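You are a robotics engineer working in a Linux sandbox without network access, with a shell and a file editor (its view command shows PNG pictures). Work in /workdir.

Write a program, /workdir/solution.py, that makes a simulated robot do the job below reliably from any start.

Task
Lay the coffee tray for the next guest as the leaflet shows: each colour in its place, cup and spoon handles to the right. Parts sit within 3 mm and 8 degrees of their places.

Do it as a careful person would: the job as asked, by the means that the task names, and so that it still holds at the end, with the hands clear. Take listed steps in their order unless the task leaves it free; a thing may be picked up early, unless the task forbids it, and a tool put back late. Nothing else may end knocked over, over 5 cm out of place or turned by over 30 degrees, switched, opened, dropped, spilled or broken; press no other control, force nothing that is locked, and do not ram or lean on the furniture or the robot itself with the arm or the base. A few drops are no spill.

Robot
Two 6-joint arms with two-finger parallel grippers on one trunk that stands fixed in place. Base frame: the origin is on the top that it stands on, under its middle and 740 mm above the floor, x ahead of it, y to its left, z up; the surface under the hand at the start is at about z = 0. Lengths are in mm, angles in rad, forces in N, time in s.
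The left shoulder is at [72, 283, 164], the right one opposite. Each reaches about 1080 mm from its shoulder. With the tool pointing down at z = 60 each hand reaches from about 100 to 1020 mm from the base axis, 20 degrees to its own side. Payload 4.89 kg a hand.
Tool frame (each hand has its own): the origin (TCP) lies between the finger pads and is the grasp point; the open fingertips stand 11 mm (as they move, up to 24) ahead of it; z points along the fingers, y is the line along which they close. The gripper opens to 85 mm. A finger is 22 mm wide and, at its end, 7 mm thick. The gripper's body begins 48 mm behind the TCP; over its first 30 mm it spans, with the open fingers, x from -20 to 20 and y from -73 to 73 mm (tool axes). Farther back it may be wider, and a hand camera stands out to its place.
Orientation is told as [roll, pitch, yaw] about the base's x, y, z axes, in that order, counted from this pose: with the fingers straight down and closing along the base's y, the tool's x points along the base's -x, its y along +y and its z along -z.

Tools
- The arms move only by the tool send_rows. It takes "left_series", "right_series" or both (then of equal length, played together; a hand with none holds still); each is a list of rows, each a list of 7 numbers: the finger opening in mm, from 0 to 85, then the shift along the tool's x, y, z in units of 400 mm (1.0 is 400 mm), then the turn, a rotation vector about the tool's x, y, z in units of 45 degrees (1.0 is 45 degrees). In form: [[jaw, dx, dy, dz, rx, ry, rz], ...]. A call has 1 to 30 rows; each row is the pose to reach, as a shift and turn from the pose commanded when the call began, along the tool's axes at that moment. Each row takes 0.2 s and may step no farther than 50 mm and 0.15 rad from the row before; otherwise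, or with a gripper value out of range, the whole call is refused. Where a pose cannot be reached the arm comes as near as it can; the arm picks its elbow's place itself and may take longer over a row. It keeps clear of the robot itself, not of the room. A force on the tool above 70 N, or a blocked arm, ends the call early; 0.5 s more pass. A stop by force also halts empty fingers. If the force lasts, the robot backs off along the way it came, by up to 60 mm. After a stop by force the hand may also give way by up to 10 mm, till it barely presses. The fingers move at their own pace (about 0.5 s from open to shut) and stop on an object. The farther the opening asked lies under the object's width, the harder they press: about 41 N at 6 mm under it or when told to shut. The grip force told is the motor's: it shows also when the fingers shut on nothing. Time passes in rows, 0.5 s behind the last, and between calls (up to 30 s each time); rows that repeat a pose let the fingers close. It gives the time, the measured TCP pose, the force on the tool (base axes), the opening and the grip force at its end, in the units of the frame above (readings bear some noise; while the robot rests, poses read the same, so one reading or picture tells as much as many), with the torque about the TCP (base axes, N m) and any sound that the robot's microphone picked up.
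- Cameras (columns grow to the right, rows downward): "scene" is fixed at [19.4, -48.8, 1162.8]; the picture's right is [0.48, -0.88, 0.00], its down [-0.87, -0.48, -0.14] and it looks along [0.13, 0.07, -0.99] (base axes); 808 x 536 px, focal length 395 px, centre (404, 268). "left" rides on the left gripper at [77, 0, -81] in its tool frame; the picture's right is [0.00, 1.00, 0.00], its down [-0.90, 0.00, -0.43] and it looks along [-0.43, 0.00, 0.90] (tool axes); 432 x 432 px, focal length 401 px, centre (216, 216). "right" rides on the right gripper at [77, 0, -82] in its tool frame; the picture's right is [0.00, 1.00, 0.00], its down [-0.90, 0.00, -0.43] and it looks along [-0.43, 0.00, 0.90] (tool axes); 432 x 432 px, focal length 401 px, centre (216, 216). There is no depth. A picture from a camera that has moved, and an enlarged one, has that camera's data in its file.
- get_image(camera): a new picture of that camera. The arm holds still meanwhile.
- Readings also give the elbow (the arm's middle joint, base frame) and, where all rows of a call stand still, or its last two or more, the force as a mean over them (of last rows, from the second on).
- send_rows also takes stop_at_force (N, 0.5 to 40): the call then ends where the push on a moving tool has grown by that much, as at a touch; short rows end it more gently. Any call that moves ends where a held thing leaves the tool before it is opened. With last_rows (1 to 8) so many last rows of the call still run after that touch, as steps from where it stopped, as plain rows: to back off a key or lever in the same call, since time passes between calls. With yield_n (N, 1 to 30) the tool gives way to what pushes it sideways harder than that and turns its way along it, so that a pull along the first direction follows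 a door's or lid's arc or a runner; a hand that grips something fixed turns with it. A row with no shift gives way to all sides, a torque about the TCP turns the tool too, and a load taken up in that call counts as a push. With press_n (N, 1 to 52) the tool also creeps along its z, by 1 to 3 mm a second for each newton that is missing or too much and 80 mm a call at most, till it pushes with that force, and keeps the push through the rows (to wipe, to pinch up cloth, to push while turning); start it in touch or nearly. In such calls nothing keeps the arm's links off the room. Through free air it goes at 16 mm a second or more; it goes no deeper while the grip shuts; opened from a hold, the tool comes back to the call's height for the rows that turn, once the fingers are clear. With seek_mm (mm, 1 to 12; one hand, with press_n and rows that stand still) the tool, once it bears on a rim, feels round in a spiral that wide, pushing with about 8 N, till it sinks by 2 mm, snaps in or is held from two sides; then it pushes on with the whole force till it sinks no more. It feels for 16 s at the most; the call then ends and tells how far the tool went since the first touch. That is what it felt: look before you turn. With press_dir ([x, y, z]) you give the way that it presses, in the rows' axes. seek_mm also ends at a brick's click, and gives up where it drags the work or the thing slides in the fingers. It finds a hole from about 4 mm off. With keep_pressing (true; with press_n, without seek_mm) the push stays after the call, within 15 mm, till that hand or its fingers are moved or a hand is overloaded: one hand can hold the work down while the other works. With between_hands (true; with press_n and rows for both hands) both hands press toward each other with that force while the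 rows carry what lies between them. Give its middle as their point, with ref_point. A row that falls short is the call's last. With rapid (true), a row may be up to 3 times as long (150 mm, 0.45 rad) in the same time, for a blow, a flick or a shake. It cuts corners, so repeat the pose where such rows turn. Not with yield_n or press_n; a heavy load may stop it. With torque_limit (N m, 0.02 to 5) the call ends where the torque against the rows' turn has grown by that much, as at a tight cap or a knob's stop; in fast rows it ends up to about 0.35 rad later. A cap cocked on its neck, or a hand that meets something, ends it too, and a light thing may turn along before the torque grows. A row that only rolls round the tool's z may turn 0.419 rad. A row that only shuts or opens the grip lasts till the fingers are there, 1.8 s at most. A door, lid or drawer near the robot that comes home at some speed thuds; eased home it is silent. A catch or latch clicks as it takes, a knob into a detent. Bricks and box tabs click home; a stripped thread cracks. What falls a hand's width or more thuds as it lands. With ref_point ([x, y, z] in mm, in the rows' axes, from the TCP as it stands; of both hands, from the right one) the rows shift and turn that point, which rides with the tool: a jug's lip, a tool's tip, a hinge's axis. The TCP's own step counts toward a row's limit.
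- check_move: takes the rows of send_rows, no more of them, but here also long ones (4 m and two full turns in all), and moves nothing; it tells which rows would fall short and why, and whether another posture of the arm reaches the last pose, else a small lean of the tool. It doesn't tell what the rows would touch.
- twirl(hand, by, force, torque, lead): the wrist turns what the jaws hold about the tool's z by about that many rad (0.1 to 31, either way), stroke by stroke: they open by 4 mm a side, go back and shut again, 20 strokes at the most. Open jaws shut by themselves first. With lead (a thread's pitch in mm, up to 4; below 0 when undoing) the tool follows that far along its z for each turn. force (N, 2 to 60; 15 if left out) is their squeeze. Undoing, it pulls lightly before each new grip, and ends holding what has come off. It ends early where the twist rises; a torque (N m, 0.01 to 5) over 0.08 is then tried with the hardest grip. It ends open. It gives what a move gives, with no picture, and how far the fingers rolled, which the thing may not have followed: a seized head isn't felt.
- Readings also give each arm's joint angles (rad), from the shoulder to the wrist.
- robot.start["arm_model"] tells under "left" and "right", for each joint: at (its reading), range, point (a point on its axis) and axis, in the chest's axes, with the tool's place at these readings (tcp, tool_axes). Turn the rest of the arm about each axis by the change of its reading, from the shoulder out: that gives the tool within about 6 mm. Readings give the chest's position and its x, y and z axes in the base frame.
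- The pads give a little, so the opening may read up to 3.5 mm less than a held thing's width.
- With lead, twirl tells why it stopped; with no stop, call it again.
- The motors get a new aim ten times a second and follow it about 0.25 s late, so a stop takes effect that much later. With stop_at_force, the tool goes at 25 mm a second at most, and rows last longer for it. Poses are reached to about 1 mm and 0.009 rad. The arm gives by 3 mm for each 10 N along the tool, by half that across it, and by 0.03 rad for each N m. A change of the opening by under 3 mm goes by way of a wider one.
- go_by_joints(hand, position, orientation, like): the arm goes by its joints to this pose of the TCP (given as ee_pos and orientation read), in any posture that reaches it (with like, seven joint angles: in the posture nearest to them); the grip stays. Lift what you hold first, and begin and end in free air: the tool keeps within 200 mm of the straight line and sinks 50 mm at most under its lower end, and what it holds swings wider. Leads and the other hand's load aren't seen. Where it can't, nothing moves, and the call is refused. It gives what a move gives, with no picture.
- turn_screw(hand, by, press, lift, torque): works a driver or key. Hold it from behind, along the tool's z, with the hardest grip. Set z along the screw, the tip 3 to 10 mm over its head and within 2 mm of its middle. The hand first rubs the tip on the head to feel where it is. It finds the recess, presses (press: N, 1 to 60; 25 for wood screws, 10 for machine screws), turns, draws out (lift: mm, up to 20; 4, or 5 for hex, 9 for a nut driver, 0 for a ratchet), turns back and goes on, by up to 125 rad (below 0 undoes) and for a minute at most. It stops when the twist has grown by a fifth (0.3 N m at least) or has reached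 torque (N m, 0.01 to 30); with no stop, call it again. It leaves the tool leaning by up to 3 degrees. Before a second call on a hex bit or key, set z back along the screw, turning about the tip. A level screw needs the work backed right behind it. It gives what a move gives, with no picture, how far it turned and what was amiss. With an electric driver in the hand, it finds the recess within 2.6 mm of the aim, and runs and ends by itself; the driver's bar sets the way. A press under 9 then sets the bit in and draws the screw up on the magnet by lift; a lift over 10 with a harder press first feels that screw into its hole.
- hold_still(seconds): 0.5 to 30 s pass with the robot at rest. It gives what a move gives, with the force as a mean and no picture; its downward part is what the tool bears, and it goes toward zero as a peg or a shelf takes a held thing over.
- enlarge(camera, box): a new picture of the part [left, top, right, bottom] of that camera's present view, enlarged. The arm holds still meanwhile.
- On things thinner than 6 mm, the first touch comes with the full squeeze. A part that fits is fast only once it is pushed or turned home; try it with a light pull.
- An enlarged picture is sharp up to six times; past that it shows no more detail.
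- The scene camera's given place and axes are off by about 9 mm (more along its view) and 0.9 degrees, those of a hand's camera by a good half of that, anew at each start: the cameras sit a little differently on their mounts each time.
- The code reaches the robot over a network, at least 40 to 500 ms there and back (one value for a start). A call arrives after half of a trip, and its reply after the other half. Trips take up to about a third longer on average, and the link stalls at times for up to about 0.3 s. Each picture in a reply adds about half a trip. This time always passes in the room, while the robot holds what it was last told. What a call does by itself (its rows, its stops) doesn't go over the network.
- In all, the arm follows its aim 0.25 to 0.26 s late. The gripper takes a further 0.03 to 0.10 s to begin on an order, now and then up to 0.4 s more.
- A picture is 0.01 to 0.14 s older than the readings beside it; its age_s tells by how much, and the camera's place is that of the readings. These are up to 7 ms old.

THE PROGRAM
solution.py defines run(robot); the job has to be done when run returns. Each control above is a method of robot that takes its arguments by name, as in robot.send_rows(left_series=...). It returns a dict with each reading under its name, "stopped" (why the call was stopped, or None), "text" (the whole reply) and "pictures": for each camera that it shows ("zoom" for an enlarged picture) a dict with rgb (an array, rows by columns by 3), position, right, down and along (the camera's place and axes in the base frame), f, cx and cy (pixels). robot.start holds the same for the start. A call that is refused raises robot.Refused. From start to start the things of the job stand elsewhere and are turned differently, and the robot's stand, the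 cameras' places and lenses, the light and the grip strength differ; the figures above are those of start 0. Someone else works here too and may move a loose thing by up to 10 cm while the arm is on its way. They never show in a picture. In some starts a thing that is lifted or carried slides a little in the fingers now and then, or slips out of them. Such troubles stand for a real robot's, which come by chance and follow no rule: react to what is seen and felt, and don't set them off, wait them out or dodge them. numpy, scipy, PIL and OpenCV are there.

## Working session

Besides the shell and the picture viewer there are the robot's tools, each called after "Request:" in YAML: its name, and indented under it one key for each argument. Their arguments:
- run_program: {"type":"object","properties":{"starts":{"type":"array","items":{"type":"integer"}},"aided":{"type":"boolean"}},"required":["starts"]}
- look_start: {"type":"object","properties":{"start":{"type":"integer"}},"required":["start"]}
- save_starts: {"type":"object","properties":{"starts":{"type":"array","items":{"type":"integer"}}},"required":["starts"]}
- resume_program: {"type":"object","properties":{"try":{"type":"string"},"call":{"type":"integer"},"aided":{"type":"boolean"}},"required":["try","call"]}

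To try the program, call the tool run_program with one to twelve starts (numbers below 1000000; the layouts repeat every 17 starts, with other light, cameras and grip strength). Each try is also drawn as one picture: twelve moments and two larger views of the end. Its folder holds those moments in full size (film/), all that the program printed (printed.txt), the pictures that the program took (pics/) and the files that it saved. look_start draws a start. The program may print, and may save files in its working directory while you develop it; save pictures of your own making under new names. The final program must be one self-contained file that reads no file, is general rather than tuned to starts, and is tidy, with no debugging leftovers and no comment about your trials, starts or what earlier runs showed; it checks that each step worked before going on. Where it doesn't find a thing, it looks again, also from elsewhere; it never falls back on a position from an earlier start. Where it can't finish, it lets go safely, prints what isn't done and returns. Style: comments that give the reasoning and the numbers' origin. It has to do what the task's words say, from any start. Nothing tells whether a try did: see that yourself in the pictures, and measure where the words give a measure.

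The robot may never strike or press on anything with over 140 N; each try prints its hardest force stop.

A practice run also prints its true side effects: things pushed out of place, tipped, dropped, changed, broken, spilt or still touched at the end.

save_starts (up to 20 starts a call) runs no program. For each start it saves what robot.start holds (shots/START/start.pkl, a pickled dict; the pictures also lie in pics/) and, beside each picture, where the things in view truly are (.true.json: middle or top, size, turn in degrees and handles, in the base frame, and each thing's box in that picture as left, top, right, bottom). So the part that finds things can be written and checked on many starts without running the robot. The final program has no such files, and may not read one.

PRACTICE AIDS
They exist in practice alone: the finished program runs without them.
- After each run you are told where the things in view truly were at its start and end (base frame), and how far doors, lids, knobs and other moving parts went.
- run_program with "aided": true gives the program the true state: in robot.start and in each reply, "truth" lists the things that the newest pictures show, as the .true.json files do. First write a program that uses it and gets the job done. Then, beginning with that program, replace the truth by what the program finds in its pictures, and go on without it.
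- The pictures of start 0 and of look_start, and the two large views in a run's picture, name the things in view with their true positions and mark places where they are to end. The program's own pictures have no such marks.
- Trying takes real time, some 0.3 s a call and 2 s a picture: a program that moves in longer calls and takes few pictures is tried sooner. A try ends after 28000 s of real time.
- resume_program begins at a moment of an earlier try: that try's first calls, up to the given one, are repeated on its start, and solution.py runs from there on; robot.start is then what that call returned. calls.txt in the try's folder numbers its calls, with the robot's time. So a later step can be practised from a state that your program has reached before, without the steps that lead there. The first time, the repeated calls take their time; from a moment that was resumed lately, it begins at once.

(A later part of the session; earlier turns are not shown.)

```bash
cd /workdir && cat src/e_job.py | sed -n 1,480p
```

```text
# ------------------------------------------------------------------------- finding the things

# For the left arm: the point looked at along the tray, the hand's turn, the camera's lean and its
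# distance. Only views that differ in all of these tell the mount's error from the tray's.
CALIBRATION_VIEWS = np.array([(-70, 0, 0.15, 380), (70, -0.9, 0.6, 330), (0, -1.9, 0.45, 240),
                              (-90, 0, 0.45, 230), (100, 0.2, 0.3, 260), (0, 1.7, 0.5, 330)])


@dataclass(eq=False)
class Sort:
    """Parts that may stand in for each other."""
    kind: Kind
    tint: np.ndarray


@dataclass(eq=False)
class Thing:
    sort: Sort
    pose: np.ndarray
    quality: float = 1.0


@dataclass(eq=False)
class Place:
    name: str
    sort: Sort
    seat: np.ndarray        # the part's pose in the tray's frame
    thing: Thing = None     # once it lies there
    trouble: str = "its turn did not come"


def top_of(thing):
    return apply(thing.pose, thing.sort.kind.points)[:, 2].max()


def tip_height(pose, grip):
    tips = oblong(11, grip.opening / 2, tip_lead(grip.width))
    return (pose[..., 2, :3] @ tips.T).min(-1) + pose[..., 2, 3]


def off_the_table(poses, grip):
    """Tool poses lifted as need be: fingertips that reach under a part come down on the table first."""
    poses = poses.copy()
    poses[:, 2, 3] += np.maximum(0, 1 - tip_height(poses, grip))
    return poses


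def raised(poses, height):
    """Tool poses moved up, but square to the closing line, so that the fingers pass a leaning part."""
    closing, poses = poses[..., :3, 1], poses.copy()
    way = (0, 0, 1) - closing[..., 2:] * closing
    poses[..., :3, 3] += way * height / np.maximum(way[..., 2:], 0.4)
    return poses


def look_height(thing, grip, pose):
    """How far the tool has to rise from a grip for its fingertips to be 8 mm over the part."""
    return top_of(thing) + 8 - tip_height(pose, grip)


def coincide(view, first, second):
    """Whether two sightings claim the same spot, on the table or in the picture."""
    def covers(thing, other):
        pixels = view.project(apply(thing.pose, thing.sort.kind.points)).astype(np.float32)
        middle = view.project(apply(other.pose, other.sort.kind.middle))
        return cv2.pointPolygonTest(cv2.convexHull(pixels), middle.tolist(), False) > 0

    apart = norm(first.pose[:2, 3] - second.pose[:2, 3])
    return apart < 28 or apart < 60 and covers(first, second) and covers(second, first)


class Scene:
    """What is known of the table, and the looking that it takes to know it."""

    def __init__(self, robot):
        self.arms = [Arm(robot, "left"), Arm(robot, "right")]
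        self.room = Room(self.arms)
        self.arm = None         # the one at work; the other is parked
        self.tray = None
        self.places = []
        self.loose = []
        self.doubts = []        # sightings that a view did not bear out
        self.last_seen = None   # where a part was lost from sight
        self.failures = []      # (sort, spot) of the tries that got no grip on a part
        self.fallen = set()     # sorts of which a part may lie anyhow
        self.searched = set()   # sorts for which the whole table has been searched

    def park(self, arm):
        """Turn the arm away from the table's middle, with its hand high over everything."""
        for turn in arm.outward * np.array([1.25, 1.0, 0.7]):
            pose = tool_frame(apply(frame(arm.base * (1, 1, 0), turn), (420, 0, 450)), turn)
            if distance(arm.pose, pose) < 20 or self.room.travel(arm, pose):
                return
        raise Mishap("the %s arm cannot get out of the way" % arm.name)

    def use(self, arm):
        if arm is not self.arm:
            self.park(self.arms[1 - self.arms.index(arm)])
            self.arm = arm

    def arms_for(self, thing):
        """The calibrated arms, the nearer one first; a change of arms counts as 150 mm."""
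        return sorted((arm for arm in self.arms if arm.tray is not None),
                      key=lambda arm: norm(thing.pose[:2, 3] - arm.base[:2]) - 150 * (arm is self.arm))

    def free_views(self, arm, poses, points):
        return [pose for pose, gap in zip(poses, self.room.clearance(arm, poses, 85))
                if gap > 15 and self.room.in_sight(arm, pose, points).all()]

    def look_from(self, arm, poses, points):
        """Go to the first of the poses that is free and shows the points, and take a picture."""
        if not len(arm.load):
            arm.opening = 85.0
        for pose in self.free_views(arm, poses, points)[:6]:
            with suppress(Mishap):
                if self.room.travel(arm, pose):
                    return arm.look()
        return None

    def look_at(self, arm, target, far, lean=0.15):
        """A picture of a point from above, with as little turning of the hand as will do."""
        poses = [arm.viewpoint(target, far, arm.yaw + turn, lean + more) for more in (0, 0.25, 0.5)
                 for turn in sorted(np.arange(-7, 9) * 0.4, key=abs)]
        return self.look_from(arm, poses, target[None])

    def set_tray(self, tray):
        self.tray = tray
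        self.room.solids["tray"] = [prism(points, tray) for points in TRAY_BLOCKS]

    def find_tray(self):
        for arm in self.arms:
            # 400 mm is well over the leaflet, the tallest thing on the table.
            arm.glide(shifted(arm.pose, (-60, 0, 400 - arm.pose[2, 3])), 40)
        # The hands start to either side of the job.
        middle = np.mean([arm.pose[1, 3] for arm in self.arms])
        poses = [frame(yaw=yaw) for yaw in np.radians(np.arange(-15, 16, 1.5))]
        for y in middle + np.array([0, -250, 250, -500, 500, -750, 750, -125, 125]):
            arm = self.arms[1] if y < 100 else self.arms[0]
            self.use(arm)
            target = np.array([330, y, 0])
            view = self.look_at(arm, target, 560)
            for _, pose in search(view, TRAY, poses, target, (200, 250), 0.3)[:1] if view else ():
                score, tray = refine([view], TRAY, pose, on_table(pose))
                log("tray", round(score, 2), tray[:3, 3])
                if score > 0.45:
                    self.set_tray(tray)
                    # The wall, and what stands beyond the job's left end: a lampshade of 110 mm,
                    # and further on taller things.
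                    self.room.solids["wall"] = [
                        prism(block(100, 3000, 0, 3000, (AREA_X[1] + 100, 0)), tray)]
                    self.room.solids["beyond"] = [
                        prism(block(500, 500, 0, height, (0, AREA_Y[1] + 500 + gap)), tray)
                        for gap, height in ((5, 115), (180, 320))]
                    # Until the leaflet is measured, all the room where it may stand is barred.
                    self.room.solids["leaflet"] = [
                        leaflet_solid(tray @ frame((TRAY_HALF[0] + 10, 0, 0)), 110)]
                    return
        raise Mishap("the tray was not found")

    def calibrate(self, arm):
        """Find the camera's true mount from views of the tray at several turns and leans."""
        middle = apply(self.tray, (0, 0, TRAY_TOP))
        if norm(middle[:2] - arm.base[:2]) > 800:
            return
        self.use(arm)
        facing = np.arctan2(*(middle - arm.base)[1::-1])
        for _ in range(2):
            views = []
            for along, turn, lean, far in CALIBRATION_VIEWS * (arm.outward, arm.outward, 1, 1):
                target = apply(self.tray, (0, along, TRAY_TOP))
                poses = [arm.viewpoint(target, far + more, facing + turn * less, lean + tilt)
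                         for less in (1, 0.8, 0.5) for more in (0, 60) for tilt in (0, 0.2, -0.2)]
                views.append(self.look_from(arm, poses, target[None]))
            views = [view for view in views if view]
            if len(views) < 4:
                return
            tray, match = calibrate(views, self.tray)
            log(arm.name, len(views), round(match, 2), tray[:3, 3], round(angles(tray)[0], 4), arm.mount[:3, 3], rotvec(arm.mount) * 1000)
            if match > 0.6:
                # Each arm keeps its own measure of the tray, unless the tray has moved since.
                for each in self.arms:
                    if each is arm or each.tray is not None and distance(each.tray, tray) > 4:
                        each.tray = tray
                self.set_tray(tray)
                return
            arm.mount = np.eye(4)
            self.refind_tray()

    def move_tray(self, tray):
        """The arm at work has seen the tray at another pose; what lies in it has moved along."""
        move = tray @ inv(self.tray if self.arm.tray is None else self.arm.tray)
        log("TRAY MOVED", (move @ self.tray - self.tray)[:2, 3], np.degrees(angles(move)[0]).round(2))
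        self.set_tray(move @ self.tray)
        for arm in self.arms:
            arm.tray = None if arm.tray is None else move @ arm.tray
        for place in self.places:
            if place.thing:
                self.put(place.thing, move @ place.thing.pose)

    def refind_tray(self):
        view = self.look_at(self.arm, self.tray[:3, 3], 430)
        poses = [frame(yaw=angles(self.tray)[0] + yaw)
                 for yaw in np.radians(np.arange(-30, 31, 1.5))]
        hits = search(view, TRAY, poses, self.tray[:3, 3], (120, 120), 0.2) if view else []
        if not hits:
            raise Mishap("the tray is not to be seen")
        log("refind tray", hits[0][0])
        self.move_tray(follow_tray(refine([view], TRAY, hits[0][1], on_table(hits[0][1]))[1], view, 1.0))

    def read_leaflet(self, arm):
        """Measure where the leaflet stands, and list the places with the colours that it shows."""
        self.use(arm)
        heading = angles(self.tray)[0]
        poses = [frame((0, 0, 0), heading + yaw) @ frame((0, 100, 0))
                 for yaw in np.radians(np.arange(-20, 21, 2))]
        for y, far in ((-100, 380), (-100, 470), (0, 420), (-200, 420)):
            target = apply(self.tray, (190, y, 45))
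            view = self.look_from(arm, [arm.viewpoint(target, far, heading + yaw, lean)
                                        for yaw in (0, 0.3, -0.3) for lean in (0.75, 0.6)],
                                  apply(self.tray, [(100, y, 40)]))
            hits = search(view, LEAFLET, poses, target * (1, 1, 0), (80, 150), 0.7) if view else []
            if not hits:
                continue
            pose = refine([view], LEAFLET, hits[0][1], on_table(hits[0][1]))[1]
            zoom = arm.enlarge(view, apply(pose @ PANEL, (0, 0, 0)), 75)
            score, pose = refine([zoom], LEAFLET, pose, on_table(pose))
            log("leaflet", round(hits[0][0], 2), round(score, 2), apply(pose, (96.5, 0, 0)))
            if score > 0.7:
                break
        else:
            return
        self.room.solids["leaflet"] = [leaflet_solid(pose)]

        panel = pose @ PANEL
        paper = zoom.colour(apply(panel, grid((-100, 0, 100), (-215, 215))))
        white = self.white(view) * paper.mean() / self.white(view).mean()
        for kind, seats in STEPS:
            sort = Sort(kind, kind.tint)
            for number, (x, y) in enumerate(seats, 1):
                if kind.tint is None:
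                    printed = zoom.colour(apply(panel, grid(x + np.arange(-2, 3), y + np.arange(-6, 7))))
                    # The paper is about twice as bright as the table.
                    sort = Sort(kind, tint(1.9 * printed, white))
                    log(kind.name, sort.tint)
                name = kind.name if len(seats) == 1 else "%s %d" % (kind.name, number)
                self.places.append(Place(name, sort, frame((x, y, kind.floor), HANDLE_RIGHT)))

    def cells(self, spacing, on_tray=False):
        """Points all over the free table."""
        cells = grid(np.arange(*AREA_X, spacing), np.arange(*AREA_Y, spacing))
        cells = apply(self.tray, cells)
        return cells[self.in_area(cells, on_tray)]

    def in_area(self, points, on_tray):
        """At which of the points a part could be."""
        x, y, _ = apply(inv(self.tray), points).T
        feet = [(arm.base * (1, 1, 0), arm.base, 90) for arm in self.arms]
        fixtures = self.room.solids["leaflet"] + self.room.solids["wall"]
        return ((AREA_X[0] <= x) & (AREA_Y[0] <= y) & (y < AREA_Y[1])
                & (on_tray | (abs(x) > TRAY_HALF[0] + 8) | (abs(y) > TRAY_HALF[1] + 8))
                & (gaps(points * (1, 1, 0), fixtures, MAST + feet) > 12))

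    def white(self, view):
        """The table's colour in this view; if it shows too little of it, as it was last seen."""
        cells = self.cells(15)
        cells = cells[self.room.in_sight(view.arm, view.tool, cells, 0.52)]
        if view.shows(cells).sum() > 20 or view.arm.white is None:
            view.arm.white = view.colour(cells) if len(cells) else np.median(view.rgb, axis=(0, 1))
        return view.arm.white

    def put(self, thing, pose):
        """Note where a part is, so that the arms keep clear of it and of its stand."""
        kind, thing.pose = thing.sort.kind, pose
        self.room.solids[thing] = [prism(hull, pose) for hull in kind.shape.hulls]
        waits = upright(pose) and abs(pose[2, 3] - kind.waiting) < 0.1
        self.room.solids[thing, "stand"] = [prism(points, pose) for points in kind.stand if waits]

    def add(self, thing):
        self.loose.append(thing)
        self.put(thing, thing.pose)

    def forget(self, thing):
        self.room.solids.pop(thing, None)
        self.room.solids.pop((thing, "stand"), None)
        if thing in self.loose:
            self.loose.remove(thing)

    def trust(self, thing):
        """A sighting's quality, halved for each try that has failed at its spot."""
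        return thing.quality / 2 ** sum(sort is thing.sort and norm(spot - thing.pose[:2, 3]) < 20
                                        for sort, spot in self.failures)

    def at_hand(self, sort):
        return sum(thing.sort is sort and self.trust(thing) > 0.17 for thing in self.loose)

    def missing(self, sort):
        return sum(place.sort is sort and not place.thing for place in self.places) > self.at_hand(sort)

    def judge(self, view, white, kind, score, pose):
        """The thing that a fit stands for; its quality tells how well outline and colour agree."""
        # Steel is as bright or as dark as what it mirrors.
        weights = (0.7, 0.7, 0.4) if kind is SPOON else 1
        tints = [tint(view.colour(apply(pose, points)), white) * weights
                 for points in ([kind.patch] if upright(pose) else [kind.patch, kind.core])]
        alike, sort = best_of((likeness(seen, place.sort.tint), place.sort) for seen in tints
                              for place in self.places if place.sort.kind is kind)
        if kind is MILK and not upright(pose):      # only its top is blue
            alike = max(alike, likeness(tints[1], WHITE))
        elif kind is MILK and self.fallen:          # a capsule on its head is deeper blue, and blank
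            alike *= norm(tints[0][:2]) < 0.45 or shows_print(view, pose)
        if kind is POT and upright(pose):
            alike *= shows_inside(view, pose)
        return Thing(sort, pose, score * np.sqrt(alike))

    def credible(self, view, thing, on_tray=False):
        middle = apply(thing.pose, [thing.sort.kind.middle])
        return (thing.quality > 0.22 and self.in_area(middle, on_tray)[0]
                and self.room.in_sight(view.arm, view.tool, middle, 0.52)[0])

    def sightings(self, view, white, kind):
        """The parts of a kind that a view seems to show, on the table or on their stand."""
        poses = [frame((0, 0, kind.waiting), angles(self.tray)[0] + HANDLE_RIGHT + turn)
                 for turn in ((0, -0.06, 0.06, -0.12, 0.12) if kind.stand else (0,))]
        hits = search(view, CUP_RIM if kind is CUP else kind.shape, poses, *view.footprint(), 0.33)
        found = [self.judge(view, white, kind, *sharpen(view, kind, pose)) for score, pose in hits
                 if self.credible(view, self.judge(view, white, kind, score, pose))]
        return [thing for thing in found if thing.quality > 0.25]

    def notice(self, view):
        """Bring the list of loose parts up to date with a view of the table."""
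        arm, white = view.arm, self.white(view)
        for thing in list(self.loose):
            kind = thing.sort.kind
            if (self.room.in_sight(arm, view.tool, apply(thing.pose, kind.points)).all()
                    and locate(view, kind, thing.pose, 6)[0] < 0.25):
                log("   gone", view.index, kind.name, thing.pose[:2, 3])
                self.forget(thing)
                self.doubts.append(thing)
        kinds = dict.fromkeys(place.sort.kind for place in self.places if not place.thing)
        found = [thing for kind in kinds for thing in self.sightings(view, white, kind)]
        for thing in sorted(found, key=lambda thing: -thing.quality):
            kind = thing.sort.kind
            rivals = [other for other in self.loose if coincide(view, thing, other)]
            if any(other.sort is thing.sort for other in rivals):
                continue
            # From afar, round things pass for each other, and any strip or blotch can look
            # somewhat like a part; enlarged, they do not.
            others = []
            if rivals or thing.quality < 0.65 or kind is SPOON:
                if not self.missing(thing.sort):
                    continue
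                zoom = arm.enlarge(view, apply(thing.pose, kind.middle), 25 + abs(kind.points).max())
                thing, *others = [
                    self.judge(zoom, white, each.sort.kind, *locate(zoom, each.sort.kind, each.pose, 6))
                    for each in [thing] + rivals]
                log("   zoom", zoom.index, kind.name, round(thing.quality, 2), thing.pose[:2, 3], [(o.sort.kind.name, round(float(o.quality), 2)) for o in others])
            if thing.quality > max([0.4] + [other.quality for other in others]):
                for other in rivals:
                    self.forget(other)
                self.add(thing)
                log("   seen", view.index, kind.name, round(thing.quality, 2), thing.pose[:2, 3])
            elif not rivals:
                self.doubts.append(thing)

    def hunt(self, view, sort):
        """Look in a view for a part that may have fallen, and so may lie anyhow, even on the tray."""
        kind, known, white = sort.kind, list(self.loose), self.white(view)
        self.notice(view)
        leads = [thing for thing in self.loose if thing.sort is sort and thing not in known]
        for thing in leads:
            self.forget(thing)
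        self.hide_known(view)
        middle, half = view.footprint()
        for poses in resting_poses(kind, view.pixel_size(middle), TRAY_TOP / 2):
            leads += [self.judge(view, white, kind, *hit)
                      for hit in search(view, kind.shape, poses, middle, half, 0.3)]
        leads = [lead for lead in leads if lead.sort is sort and self.credible(view, lead, on_tray=True)]
        spots, found = [], []
        for lead in sorted(leads, key=lambda thing: -self.trust(thing)):
            spot = apply(lead.pose, kind.middle)
            if len(spots) < 4 and all(norm(spot - other) > 25 for other in spots):
                spots.append(spot)
                log("   lead", view.index, round(lead.quality, 2), spot, round(np.degrees(tilt_of(lead.pose))))
                found += self.examine(sort, spot)
                if found and self.trust(found[-1]) > 0.6:
                    break
        if found:
            self.add(max(found, key=self.trust))

    def hide_known(self, view):
        for thing in self.loose + [place.thing for place in self.places if place.thing]:
            view.hide(thing.sort.kind.shape, thing.pose, 1.5)

    def examine(self, sort, spot):
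        """The part near a point as two close views show it, in a list; empty if they show none."""
        arm, kind = self.arm, sort.kind
        top = self.look_at(arm, spot, 220)
        aside = [arm.viewpoint(spot, 220, arm.yaw + way * turn, lean) for lean in (0.6, 0.45)
                 for turn in (1.2, 0.8, 1.6, 2.2, 0.4, 0) for way in (1, -1)]
        side = self.look_from(arm, aside, spot[None])
        if not (top and side):
            return []
        white = self.white(top)
        self.hide_known(top)
        self.hide_known(side)
        score, pose = locate_stray(top, side, kind, spot)
        log("   examined", top.index, side.index, round(self.judge(top, white, kind, score, pose).quality, 2), pose[:3, 3], np.degrees(angles(pose)).round(), err(kind, pose))
        # The tray's rim is a bright strip like a spoon's handle, but no spoon can rest along it.
        rim = [prism(points, self.tray) for points in TRAY_RIMS]
        if score < 0.5 or kind is SPOON and gaps(pose[None, :3, 3] * (1, 1, 0), rim, [])[0] < 5:
            return []
        thing = self.judge(top, white, kind, score, self.read_pot(pose) if kind is POT else pose)
        return [thing] if thing.sort is sort and thing.quality > 0.22 else []

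    def read_pot(self, pose):
        """The pot's outline is the same either way up, so look at one of its ends."""
        middle, axis = apply(pose, POT.middle), np.arctan2(pose[1, 2], pose[0, 2])
        poses = [self.arm.viewpoint(middle, 220, axis + end + askew, lean)
                 for askew in (0, 0.6, -0.6) for end in BOTH_WAYS for lean in (0.15, 0.6, 0.8)]
        # The more the view runs along its axis, the deeper it goes into the mouth.
        poses.sort(key=lambda tool: -abs((tool @ self.arm.lens)[:3, 2] @ pose[:3, 2]))
        view = self.look_from(self.arm, poses, middle[None])
        if view is None:
            return pose
        away, toward = sorted((pose, upended(POT, pose)), key=lambda pose: (inv(pose) @ view.pose)[2, 3])
        log("   pot end", view.index, shows_inside(view, toward))
        return toward if shows_inside(view, toward) else away

    def look_for(self, thing, spot, fallen=False):
        """A part is not as it was thought to be: look round the spot where it was last."""
        sort, self.last_seen = thing.sort, np.r_[spot[:2], 0]
        self.forget(thing)
        if fallen:
            self.fallen.add(sort)
            self.searched.discard(sort)
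        view = self.look_at(self.arm, self.last_seen, 340)
        if view and sort not in self.fallen:
            self.notice(view)
        if view and (sort in self.fallen or self.missing(sort)):
            self.hunt(view, sort)

    def survey(self, sorts, far, fallen=False):
        """Look over the table from so far until all the parts of these sorts have been seen."""
        cells = self.cells(30, on_tray=fallen) + (0, 0, 25)
        unseen = np.ones(len(cells), bool)
        for own_side in (True, False):
            for arm in sorted(self.arms, key=lambda arm: arm is not self.arm):
                if arm.tray is None:
                    continue
                untried = unseen & (norm(cells[:, :2] - arm.base[:2], axis=1) < 950)
                if own_side and all(other.tray is not None for other in self.arms):
                    untried &= cells[:, 1] * arm.outward > -40
                while untried.sum() > (12 if own_side else 0) and any(map(self.missing, sorts)):
                    self.use(arm)
                    target, view = self.look_over(arm, cells[untried], far)
                    if view:
                        unseen &= ~self.room.in_sight(arm, arm.pose, cells)
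                        if fallen:
                            self.hunt(view, sorts[0])
                        else:
                            self.notice(view)
                    untried &= unseen & (norm(cells - target, axis=1) > 70)
        self.look_again(sorts)

    def look_again(self, sorts):
        """Look straight down on the best doubtful sightings of parts that are still missing.

        Seen aslant, a spoon mirrors the tan wall and blends with its wooden stand.
        """
        spots = []
        for thing in sorted(self.doubts, key=lambda thing: -thing.quality):
            spot = thing.pose[:3, 3]
            if (thing.sort in sorts and self.missing(thing.sort) and self.in_area(spot[None], False)[0]
                    and len(spots) < 4 and all(norm(spot - other) > 60 for other in spots)):
                spots.append(spot)
                log("   doubt", thing.sort.kind.name, round(thing.quality, 2), spot)
                self.use(self.arms_for(thing)[0])
                view = self.look_at(self.arm, spot, 340)
                if view:
                    self.notice(view)
```

```bash
cd /workdir && cat src/e_job.py | sed -n 480,970p
```

```text
                    self.notice(view)
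        self.doubts = []

    def look_over(self, arm, cells, far):
        """A picture that takes in as many of the cells as it can, and the cell that it aims at."""
        worth = np.ones(len(cells))
        if self.last_seen is not None:
            worth /= 1 + (norm(cells - self.last_seen, axis=1) / 200) ** 2
        crowd = np.exp(-(norm(cells[:, None] - cells, axis=-1) / (0.35 * far)) ** 4) @ worth
        target = cells[crowd.argmax()]
        poses = self.free_views(arm, [arm.viewpoint(target, far, yaw, lean) for lean in (0.1, 0.35)
                                      for yaw in np.arange(12) * np.pi / 6], target[None])
        poses.sort(key=lambda pose: 4 * abs(arm.posture(pose)[1] - arm.yaw)
                   - self.room.in_sight(arm, pose, cells).sum())
        return target, self.look_from(arm, poses, target[None])

    def find(self, sort):
        """A loose part of this sort; if none is known, looks everywhere, and then more closely."""
        for far, fallen in ((430, False), (340, True)):
            if not self.at_hand(sort) and sort not in self.searched:
                self.survey([sort], far, fallen)
        if not self.at_hand(sort):
            self.searched.add(sort)
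        things = [thing for thing in self.loose if thing.sort is sort]
        if not things:
            raise NotFound("it was not found")
        # One that lies on the tray may be in the way of the next. Else the nearest goes first, and
        # so to the seat further out: the arm cannot always fold enough to go from near to near.
        return max(things, key=lambda thing: (
            min(self.trust(thing), 0.5) * (1 if self.in_area(thing.pose[None, :3, 3], False)[0] else 3),
            -thing.pose[0, 3]))


# ----------------------------------------------------------------------------- laying the tray

HOVER = 22.0    # a held part waits this high over its seat's edge, so the camera sees the seat


@dataclass(eq=False)
class Hold:
    thing: Thing
    grip: Grip
    pose: np.ndarray        # of the part in the tool's frame


class Job(Scene):
    def goal(self, place):
        """Where the part has to go, as the arm at work measures it."""
        goal = self.arm.tray @ place.seat
        if place.sort.kind is LID:
            goal[:2, 3] = self.place_of(POT).thing.pose[:2, 3]
        return goal

    def place_of(self, kind):
        return next(place for place in self.places if place.sort.kind is kind)

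    def in_place(self, place, pose):
        # The task allows 3 mm and 8 degrees; the rest is left for the error of measuring.
        off = inv(self.goal(place)) @ pose
        turn = tilt_of(off) if place.sort.kind.round else norm(rotvec(off))
        return norm(off[:3, 3]) < 2.2 and turn < np.radians(6)

    def costs(self, poses, opening, ignore=()):
        """For each tool pose, how cramped and twisted the hand would be; infinite if barred."""
        def gap(poses, height):
            return self.room.clearance(arm, raised(poses, height), opening, NO_LOAD, ignore)

        arm, costs = self.arm, np.full(len(poses), np.inf)
        slopes = abs(poses[:, 2, 1])        # of the closing line
        free = np.flatnonzero((slopes < 0.77) & (poses[:, 2, 2] < 0))
        free = free[gap(poses[free], 0) > 0.5]
        # The gap under the fingertips is small by design, so room is judged a little higher up.
        rooms = 1.5 * np.minimum(gap(poses[free], 8), 10) + np.minimum(gap(poses[free], 70), 15)
        for index, room in zip(free[rooms > 10], rooms[rooms > 10]):
            pose = poses[index]
            twist = arm.posture(pose)[1] - np.arctan2(*(pose[:3, 3] - arm.base)[1::-1])
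            costs[index] = 30 - room + 0.7 * abs(twist) + 20 * slopes[index]
        return costs

    def aversion(self, poses):
        """The further cost of tool poses that are like ones tried in vain."""
        return sum(15 * np.exp(-(distance(poses, other) / 30) ** 2) for other in self.arm.barred)

    def in_turn(self, poses, costs):
        """Indices of tool poses to try, the most promising first."""
        costs = np.array(costs)
        for _ in range(min(12, np.isfinite(costs).sum())):
            index = np.argmin(costs + self.aversion(poses))
            yield index
            costs[index] = np.inf
            self.arm.barred.append(poses[index])

    def find_handle(self, thing):
        """Look at a cup from above, as a view from afar may not have shown its handle."""
        view = self.look_at(self.arm, apply(thing.pose, CUP.middle), 260)
        score, pose = locate(view, CUP, thing.pose, 10) if view else (0, None)
        log("  handle", view and view.index, round(score, 2), view and round(handle_contrast(view, pose), 2), view and np.degrees(angles(inv(thing.pose) @ pose)[0]).round(1))
        if score > 0.45:
            self.put(thing, pose)

    def picking_costs(self, thing, grip, pose):
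        """For each spin of a grip, the cost of taking the part at a pose with it."""
        return grip.cost + self.costs(pose @ thing.sort.kind.spins @ grip.pose, grip.opening, [thing])

    def laying_cost(self, thing, grip, goals, extra=0.0):
        """The least cost of bringing a part so gripped to one of the goals."""
        poses = off_the_table(goals @ grip.pose, grip)
        return (extra + self.costs(poses, grip.opening, [thing]) + self.aversion(poses)).min()

    def free_spots(self, thing):
        """Three spots with room for a part, near the tray and, less so, near where the part was."""
        spots = self.cells(40)
        solids = [solid for owner, group in self.room.solids.items() if owner is not thing
                  for solid in group]
        feet = [(arm.base * (1, 1, 0), arm.base, 180) for arm in self.arms]
        room = np.minimum(gaps(spots, solids, MAST + feet) - thing.sort.kind.radius, 60)
        return spots[np.argsort(norm(spots - self.tray[:3, 3], axis=1) - 10 * room
                                + 0.3 * norm(spots - thing.pose[:3, 3], axis=1))[:9:3]]

    def rests(self, thing, place):
        """The poses in which a part can be put down on free spots, and their costs.

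        Upright is best. Next comes a pose from which one more grip can lay it in its place.
        """
        kind, goals, costs = thing.sort.kind, [], []
        fit = [grip for grip in kind.grips
               if place and np.isfinite(self.laying_cost(thing, grip, self.goal(place) @ kind.spins))]
        ways = resting_poses(kind, 1.0, 0.0, kind.teetering)
        for spot, poses, yaw in itertools.product(self.free_spots(thing), ways, np.arange(12) * np.pi / 6):
            pose = shifted(frame(yaw=yaw) @ poses[0], spot)
            handy = upright(pose) or any(np.isfinite(self.picking_costs(thing, grip, pose)).any()
                                         for grip in fit)
            for spin in kind.spins[:1] if abs(pose[2, 2]) > 0.99 else kind.spins:
                goals.append(pose @ spin)
                costs.append(40 * tilt_of(pose) + 60 * (not handy))
        return np.array(goals), np.array(costs)

    def reach_for(self, thing, place):
        """Bring a hand over a part; returns the grip, and the tool's pose for it.

        If no grip lets a hand lay the part in the place, or there is no place, it takes the one
        with which it can best put the part down elsewhere, to grip it anew there.
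        """
        kind, arms = thing.sort.kind, self.arms_for(thing)
        if kind is CUP and upright(thing.pose):
            self.use(arms[0])
            self.find_handle(thing)
        for direct, arm in itertools.product((True, False) if place else (False,), arms):
            self.use(arm)
            costs = np.array([self.picking_costs(thing, grip, thing.pose) for grip in kind.grips])
            if np.isinf(costs).all():
                continue
            goals = (self.goal(place) @ kind.spins, 0.0) if direct else self.rests(thing, place)
            for grip, row in zip(kind.grips, costs):
                if np.isfinite(row).any():
                    row += self.laying_cost(thing, grip, *goals)
            poses = np.vstack([thing.pose @ kind.spins @ grip.pose for grip in kind.grips])
            for index in self.in_turn(poses, costs.ravel()):
                grip, pose = kind.grips[index // len(kind.spins)], poses[index]
                arm.opening = grip.opening
                # Below 85 mm the fingertips could meet a part that someone has moved there.
                height = max(85, top_of(thing) + 20) - tip_height(pose, grip)
                # The hand comes straight down to where it takes its close look.
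                close = look_height(thing, grip, pose)
                if self.room.travel(arm, above(raised(pose, close), -close), height):
                    log("plan", arm.name, direct, round(costs.ravel()[index], 1), np.degrees(angles(pose @ FINGERS_DOWN)).round())
                    return grip, pose
        raise Cramped("neither hand can grip it")

    def close_in(self, thing, grip, pose):
        """Look at the part from just over it; returns the tool's pose for the grip, corrected."""
        arm, kind = self.arm, thing.sort.kind
        height = look_height(thing, grip, pose)
        if arm.feel(raised(pose, height), 5):
            raise Mishap("something is in the way")
        view = arm.look()
        score, found = locate(view, kind, thing.pose, 10, False)
        seen = self.judge(view, self.white(view), kind, score, found)
        log("  close", view.index, round(score, 2), round(seen.quality, 2), seen.pose[:3, 3], (seen.pose - thing.pose)[:2, 3], round(np.degrees(angles(seen.pose)[0]), 1), err(kind, seen.pose))
        # A cup that has been moved may have been turned too.
        upset = kind is CUP and distance(found, thing.pose) > 4
        if score < 0.45 or seen.sort is not thing.sort or upset:
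            raise Mishap("it is not where it was seen")
        pose = found @ inv(thing.pose) @ pose
        self.put(thing, found)
        arm.glide(raised(pose, height - 4))
        return pose

    def grasp(self, thing, grip, pose):
        arm = self.arm
        # A spoon that lies flat is so thin that the fingertips have to rest on the table.
        flat = thing.sort.kind is SPOON and tip_height(grip.pose, grip) > 0
        # The lowest grips leave less room under the fingertips than the arm may be off.
        if arm.feel(above(pose, -2 * flat), 4) and arm.pose[2, 3] > pose[2, 3] + 3:
            raise Mishap("the fingers touched something")
        # 6 mm under the part's width gives the full squeeze.
        arm.set_fingers(grip.width - 8)
        off = apply(inv(pose), arm.pose[:3, 3])
        log("  grip", arm.width, off)
        if not self.holds(grip):
            raise Mishap("the grip missed")
        # The fingers centre the part between them, but leave the tool's other errors as they are.
        hold = Hold(thing, grip, shifted(inv(pose) @ thing.pose, -off * (1, 0, 1)))
        arm.carry(thing.sort.kind, hold.pose)
        self.room.solids.setdefault("stands", []).extend(self.room.solids[thing, "stand"])
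        self.forget(thing)
        return hold

    def holds(self, grip):
        # The soft pads make the opening read up to 3.5 mm under the part's width.
        return max(grip.width - 6, 2) < self.arm.width < grip.width + 4

    def carry_to(self, hold, goals, height, costs=0.0):
        """Bring the held part so high over the best of some poses; returns which it was."""
        poses = off_the_table(goals @ inv(hold.pose), hold.grip)
        for index in self.in_turn(poses, costs + self.costs(poses, hold.grip.opening)):
            if self.room.travel(self.arm, poses[index], height):
                return index
        raise Mishap("it cannot be laid as it is held")

    def check_hold(self, view, hold):
        """Measure how the part sits in the fingers; returns how far it has moved there."""
        kind = hold.thing.sort.kind
        if not self.holds(hold.grip):
            raise Mishap("it slipped out of the fingers")
        score, seen = locate_in_hand(view, kind, hold.pose)
        log("  held", view.index, round(score, 2), (seen - hold.pose)[:3, 3], np.degrees(rotvec(seen @ inv(hold.pose))).round(1), self.arm.width, err(kind, view.tool @ seen))
        moved = distance(seen, hold.pose) if score > 0.3 else 0
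        if moved:
            hold.pose = seen
            self.arm.carry(kind, seen)
        view.hide(kind.shape, view.tool @ hold.pose, 2)
        return moved

    def tray_in(self, view, spread):
        """The tray's pose in a close view of it, or None if it is not where it should be."""
        shown = view.open
        self.hide_known(view)
        tray = follow_tray(view.arm.tray, view, spread)
        match = tray_match(tray, view)
        view.open = shown
        log("  tray", round(match, 2), (tray - view.arm.tray)[:2, 3], np.degrees(angles(tray)[0]).round(2))
        return tray if match > 0.5 else None

    def insert(self, place, hold):
        """Carry the part to its seat and lower it in; returns its pose there."""
        arm, kind = self.arm, place.sort.kind
        # The seats leave a millimetre of play, and the arm may be off by as much.
        seeks, tray_checked = [3, 3, 6], False
        arm.glide(above(arm.aim, kind.depth + HOVER), 10)
        for _ in range(6):
            spin = kind.spins[self.carry_to(hold, self.goal(place) @ kind.spins, kind.depth + HOVER)]
            view = arm.look()
            if self.check_hold(view, hold) > 6:
                continue
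            if self.tray_in(view, 0.5) is not None or tray_checked:
                pose = self.goal(place) @ spin @ inv(hold.pose)
                if self.lower(pose, kind.depth, seeks.pop(0)):
                    if kind is SPOON:
                        self.touch_up(pose)
                    return pose @ hold.pose
                arm.glide(above(pose, kind.depth + HOVER), 10)
                arm.barred.append(pose)
                if not seeks:
                    break
            # The tray is loose; someone, or the feeling for the seat, may have shifted it.
            self.refind_tray()
            tray_checked = True
        raise Mishap("it would not go into its seat")

    def lower(self, pose, depth, seek):
        """Lower the held part through the seat's edge, `depth` over pose; True if it got in."""
        arm = self.arm
        if arm.feel(above(pose, depth + 8), 5):
            return False
        # From this height down the seat guides the part, and it settles when let go.
        inside = pose[2, 3] + max(0.6 * depth, depth - 5)
        # The arm is off another way each time, so a part that has met the edge may pass it next.
        for _ in range(3):
            arm.glide(above(pose, depth + 3), 8)
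            log("  over", (arm.pose - pose)[:3, 3], (arm.aim - pose)[:3, 3])
            arm.feel(above(pose, -3), 1.5)
            log("  down", (arm.pose - pose)[:3, 3])
            if arm.pose[2, 3] < inside:
                return True
        # Feeling round for the seat comes last, as it can drag the loose tray.
        arm.send([arm.aim] * 3, press_n=5, seek_mm=seek, press_dir=(-arm.aim[2, :3]).tolist())
        log("  seek", (arm.pose - pose)[:3, 3])
        return arm.pose[2, 3] < inside

    def touch_up(self, pose):
        """Nothing centres a spoon in its lane, so it is set down anew until the arm hits the spot."""
        arm = self.arm
        for _ in range(4):
            if norm((arm.pose - pose)[:2, 3]) < 1:
                return
            arm.glide(above(pose, arm.pose[2, 3] - pose[2, 3] + 2.5))
            arm.feel(above(pose, -3), 1.5)
            log("  again", (arm.pose - pose)[:3, 3])

    def set_down(self, hold, place):
        """Put the held part on a free spot near the tray, upright if the grip allows."""
        arm = self.arm
        goals, costs = self.rests(hold.thing, place)
        with suppress(Mishap):
            self.carry_to(hold, goals, HOVER, costs)
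        # Even with no way to a free spot, the part is lowered until it rests rather than dropped.
        arm.feel(above(arm.aim, -3 - apply(arm.aim, arm.load[:, :3])[:, 2].min()), 1.5)
        log("  set down", arm.pose[:3, 3], round(np.degrees(tilt_of(arm.pose @ hold.pose))))

    def let_go(self, grip):
        arm = self.arm
        arm.load = NO_LOAD
        arm.set_fingers(grip.opening)
        arm.glide(raised(arm.aim, 60), 15)

    def sits(self, view, place):
        """Whether a view shows the part properly in its place."""
        kind, goal = place.sort.kind, self.goal(place)
        score, pose = locate(view, kind, goal, 10)
        seen = self.judge(view, self.white(view), kind, score, pose)
        log("  laid", place.name, view.index, round(score, 2), round(seen.quality, 2), (pose - goal)[:2, 3], round(np.degrees(angles(inv(goal) @ pose)[0]), 1), err(kind, pose))
        # An empty seat or the open pot has much the outline of a part, but not its colour.
        good = (score > 0.4 and seen.quality > 0.25 and seen.sort is place.sort
                and self.in_place(place, pose))
        if good:
            self.put(place.thing, pose)
        return good

    def inspect(self, place):
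        """Look whether the part is properly in its place, and return the view that shows it so."""
        kind = place.sort.kind
        # Only a slanting view shows whether a packet is all the way down.
        for lean in (0.45, 0.15) if kind is PACKET else (0.15, 0.4):
            view = self.look_at(self.arm, apply(self.goal(place), kind.middle), 220, lean)
            if view is None:
                continue
            tray = self.tray_in(view, 1.5)
            if tray is None:
                self.refind_tray()
            elif (shift := distance(tray, self.arm.tray)) > 0.8:
                # One view is hardly better than a millimetre, so a small shift is half believed.
                self.move_tray(between(self.arm.tray, tray, 0.5 if shift < 1.5 else 1))
            if self.sits(view, place):
                return view
        thing, place.thing = place.thing, None
        self.look_for(thing, thing.pose[:3, 3], fallen=True)
        raise Mishap("it does not sit in its place")

    def put_aside(self, thing, grip, hold, place=None):
        """Set the part down if the hand holds it, raise the hand, and look where the part is now."""
        if hold and self.holds(grip):
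            with suppress(Mishap):
                self.set_down(hold, place)
        spot = (self.arm.pose @ hold.pose if hold else thing.pose)[:3, 3]
        self.let_go(grip)
        self.look_for(thing, spot, fallen=bool(hold))

    def make_room(self, thing):
        """Move the nearest loose part away from one that is hemmed in; False if none is near."""
        def apart(other):
            return norm(other.pose[:2, 3] - thing.pose[:2, 3])

        # The open hand spans 73 mm to each side, and a cup with its handle 50. Packets and spoons
        # are best left on their stands.
        others = [other for other in self.loose
                  if other is not thing and apart(other) < 123 and not other.sort.kind.stand]
        if not others:
            return False
        other, hold = min(others, key=apart), None
        log("MAKE ROOM", other.sort.kind.name, other.pose[:3, 3])
        grip, pose = self.reach_for(other, None)
        try:
            hold = self.grasp(other, grip, self.close_in(other, grip, pose))
            self.arm.glide(above(self.arm.aim, HOVER), 10)
        finally:
            self.put_aside(other, grip, hold)
        return True

    def attempt(self, place):
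        """One try at laying a part. Whatever happens, the hand is empty and raised after it."""
        thing, hold = self.find(place.sort), None
        if self.in_place(place, thing.pose):
            self.loose.remove(thing)
            place.thing = thing
            return
        self.failures.append((thing.sort, thing.pose[:2, 3]))
        try:
            grip, pose = self.reach_for(thing, place)
        except Cramped:
            with suppress(Mishap):
                if self.make_room(thing):
                    self.failures = [each for each in self.failures if each[0] is not thing.sort]
            self.look_for(thing, thing.pose[:3, 3])
            raise
        try:
            hold = self.grasp(thing, grip, self.close_in(thing, grip, pose))
            self.failures.pop()
            self.put(thing, self.insert(place, hold))
        except TROUBLES:
            log("MISHAP!", _sys.exc_info()[1])
            self.arm.barred.append(pose)
            self.put_aside(thing, grip, hold, place)
            raise
        place.thing = thing
        self.let_go(grip)
        self.inspect(place)

    def lay(self, place):
        if place.sort.kind is LID and not self.place_of(POT).thing:
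            place.trouble = "the sugar pot is not in its place"
            return
        for _ in range(8):
            try:
                return self.attempt(place)
            except TROUBLES as mishap:
                log("MISHAP", mishap)
                place.trouble = str(mishap)
                if isinstance(mishap, NotFound):
                    return

    def review(self):
        """Check all that is laid once more, as later work or someone else may have upset it."""
        view = None
        for place in self.places:
            # The lid hides the pot, and stands for both.
            if place.thing and place.sort.kind is not POT and not (view and self.sits(view, place)):
                try:
                    view = self.inspect(place)
                except TROUBLES as mishap:
                    log("MISHAP", mishap)
                    place.trouble = str(mishap)

    def prepare(self):
        """Find out all that is not known yet."""
        if self.tray is None:
            self.find_tray()
        for arm in sorted(self.arms, key=lambda arm: arm is not self.arm):
            if arm.tray is None:
                self.calibrate(arm)
            if arm.tray is not None and not self.places:
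                self.read_leaflet(arm)
        if all(arm.tray is None for arm in self.arms):
            raise Mishap("neither camera could be calibrated on the tray")
        if not self.places:
            raise Mishap("the leaflet was not found")
        # A part that has not been seen is also an obstacle that the arms do not know of.
        for far in (480, 380):
            self.survey([place.sort for place in self.places], far)

    def lay_all(self):
        done = -1
        for _ in range(4):
            self.searched.clear()
            for place in self.places:
                if not place.thing:
                    log("==", place.name)
                    log(checkpoint(self))
                    self.lay(place)
            log("== review")
            log(checkpoint(self))
            self.review()
            before, done = done, sum(bool(place.thing) for place in self.places)
            if done in (before, len(self.places)):
                return


def run(robot):
    job = Job(robot)
    for _ in range(2):
        try:
            job.prepare()
            job.lay_all()
            break
        except TROUBLES as mishap:
            print("Interrupted: %s." % mishap)
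    for arm in job.arms:
        with suppress(Mishap):
            job.park(arm)
    undone = [place for place in job.places if not place.thing]
    for place in undone:
        print("Not done: %s (%s)." % (place.name, place.trouble))
    if not undone:
        print("The tray is laid." if job.places else "Not done: nothing is laid.")
```

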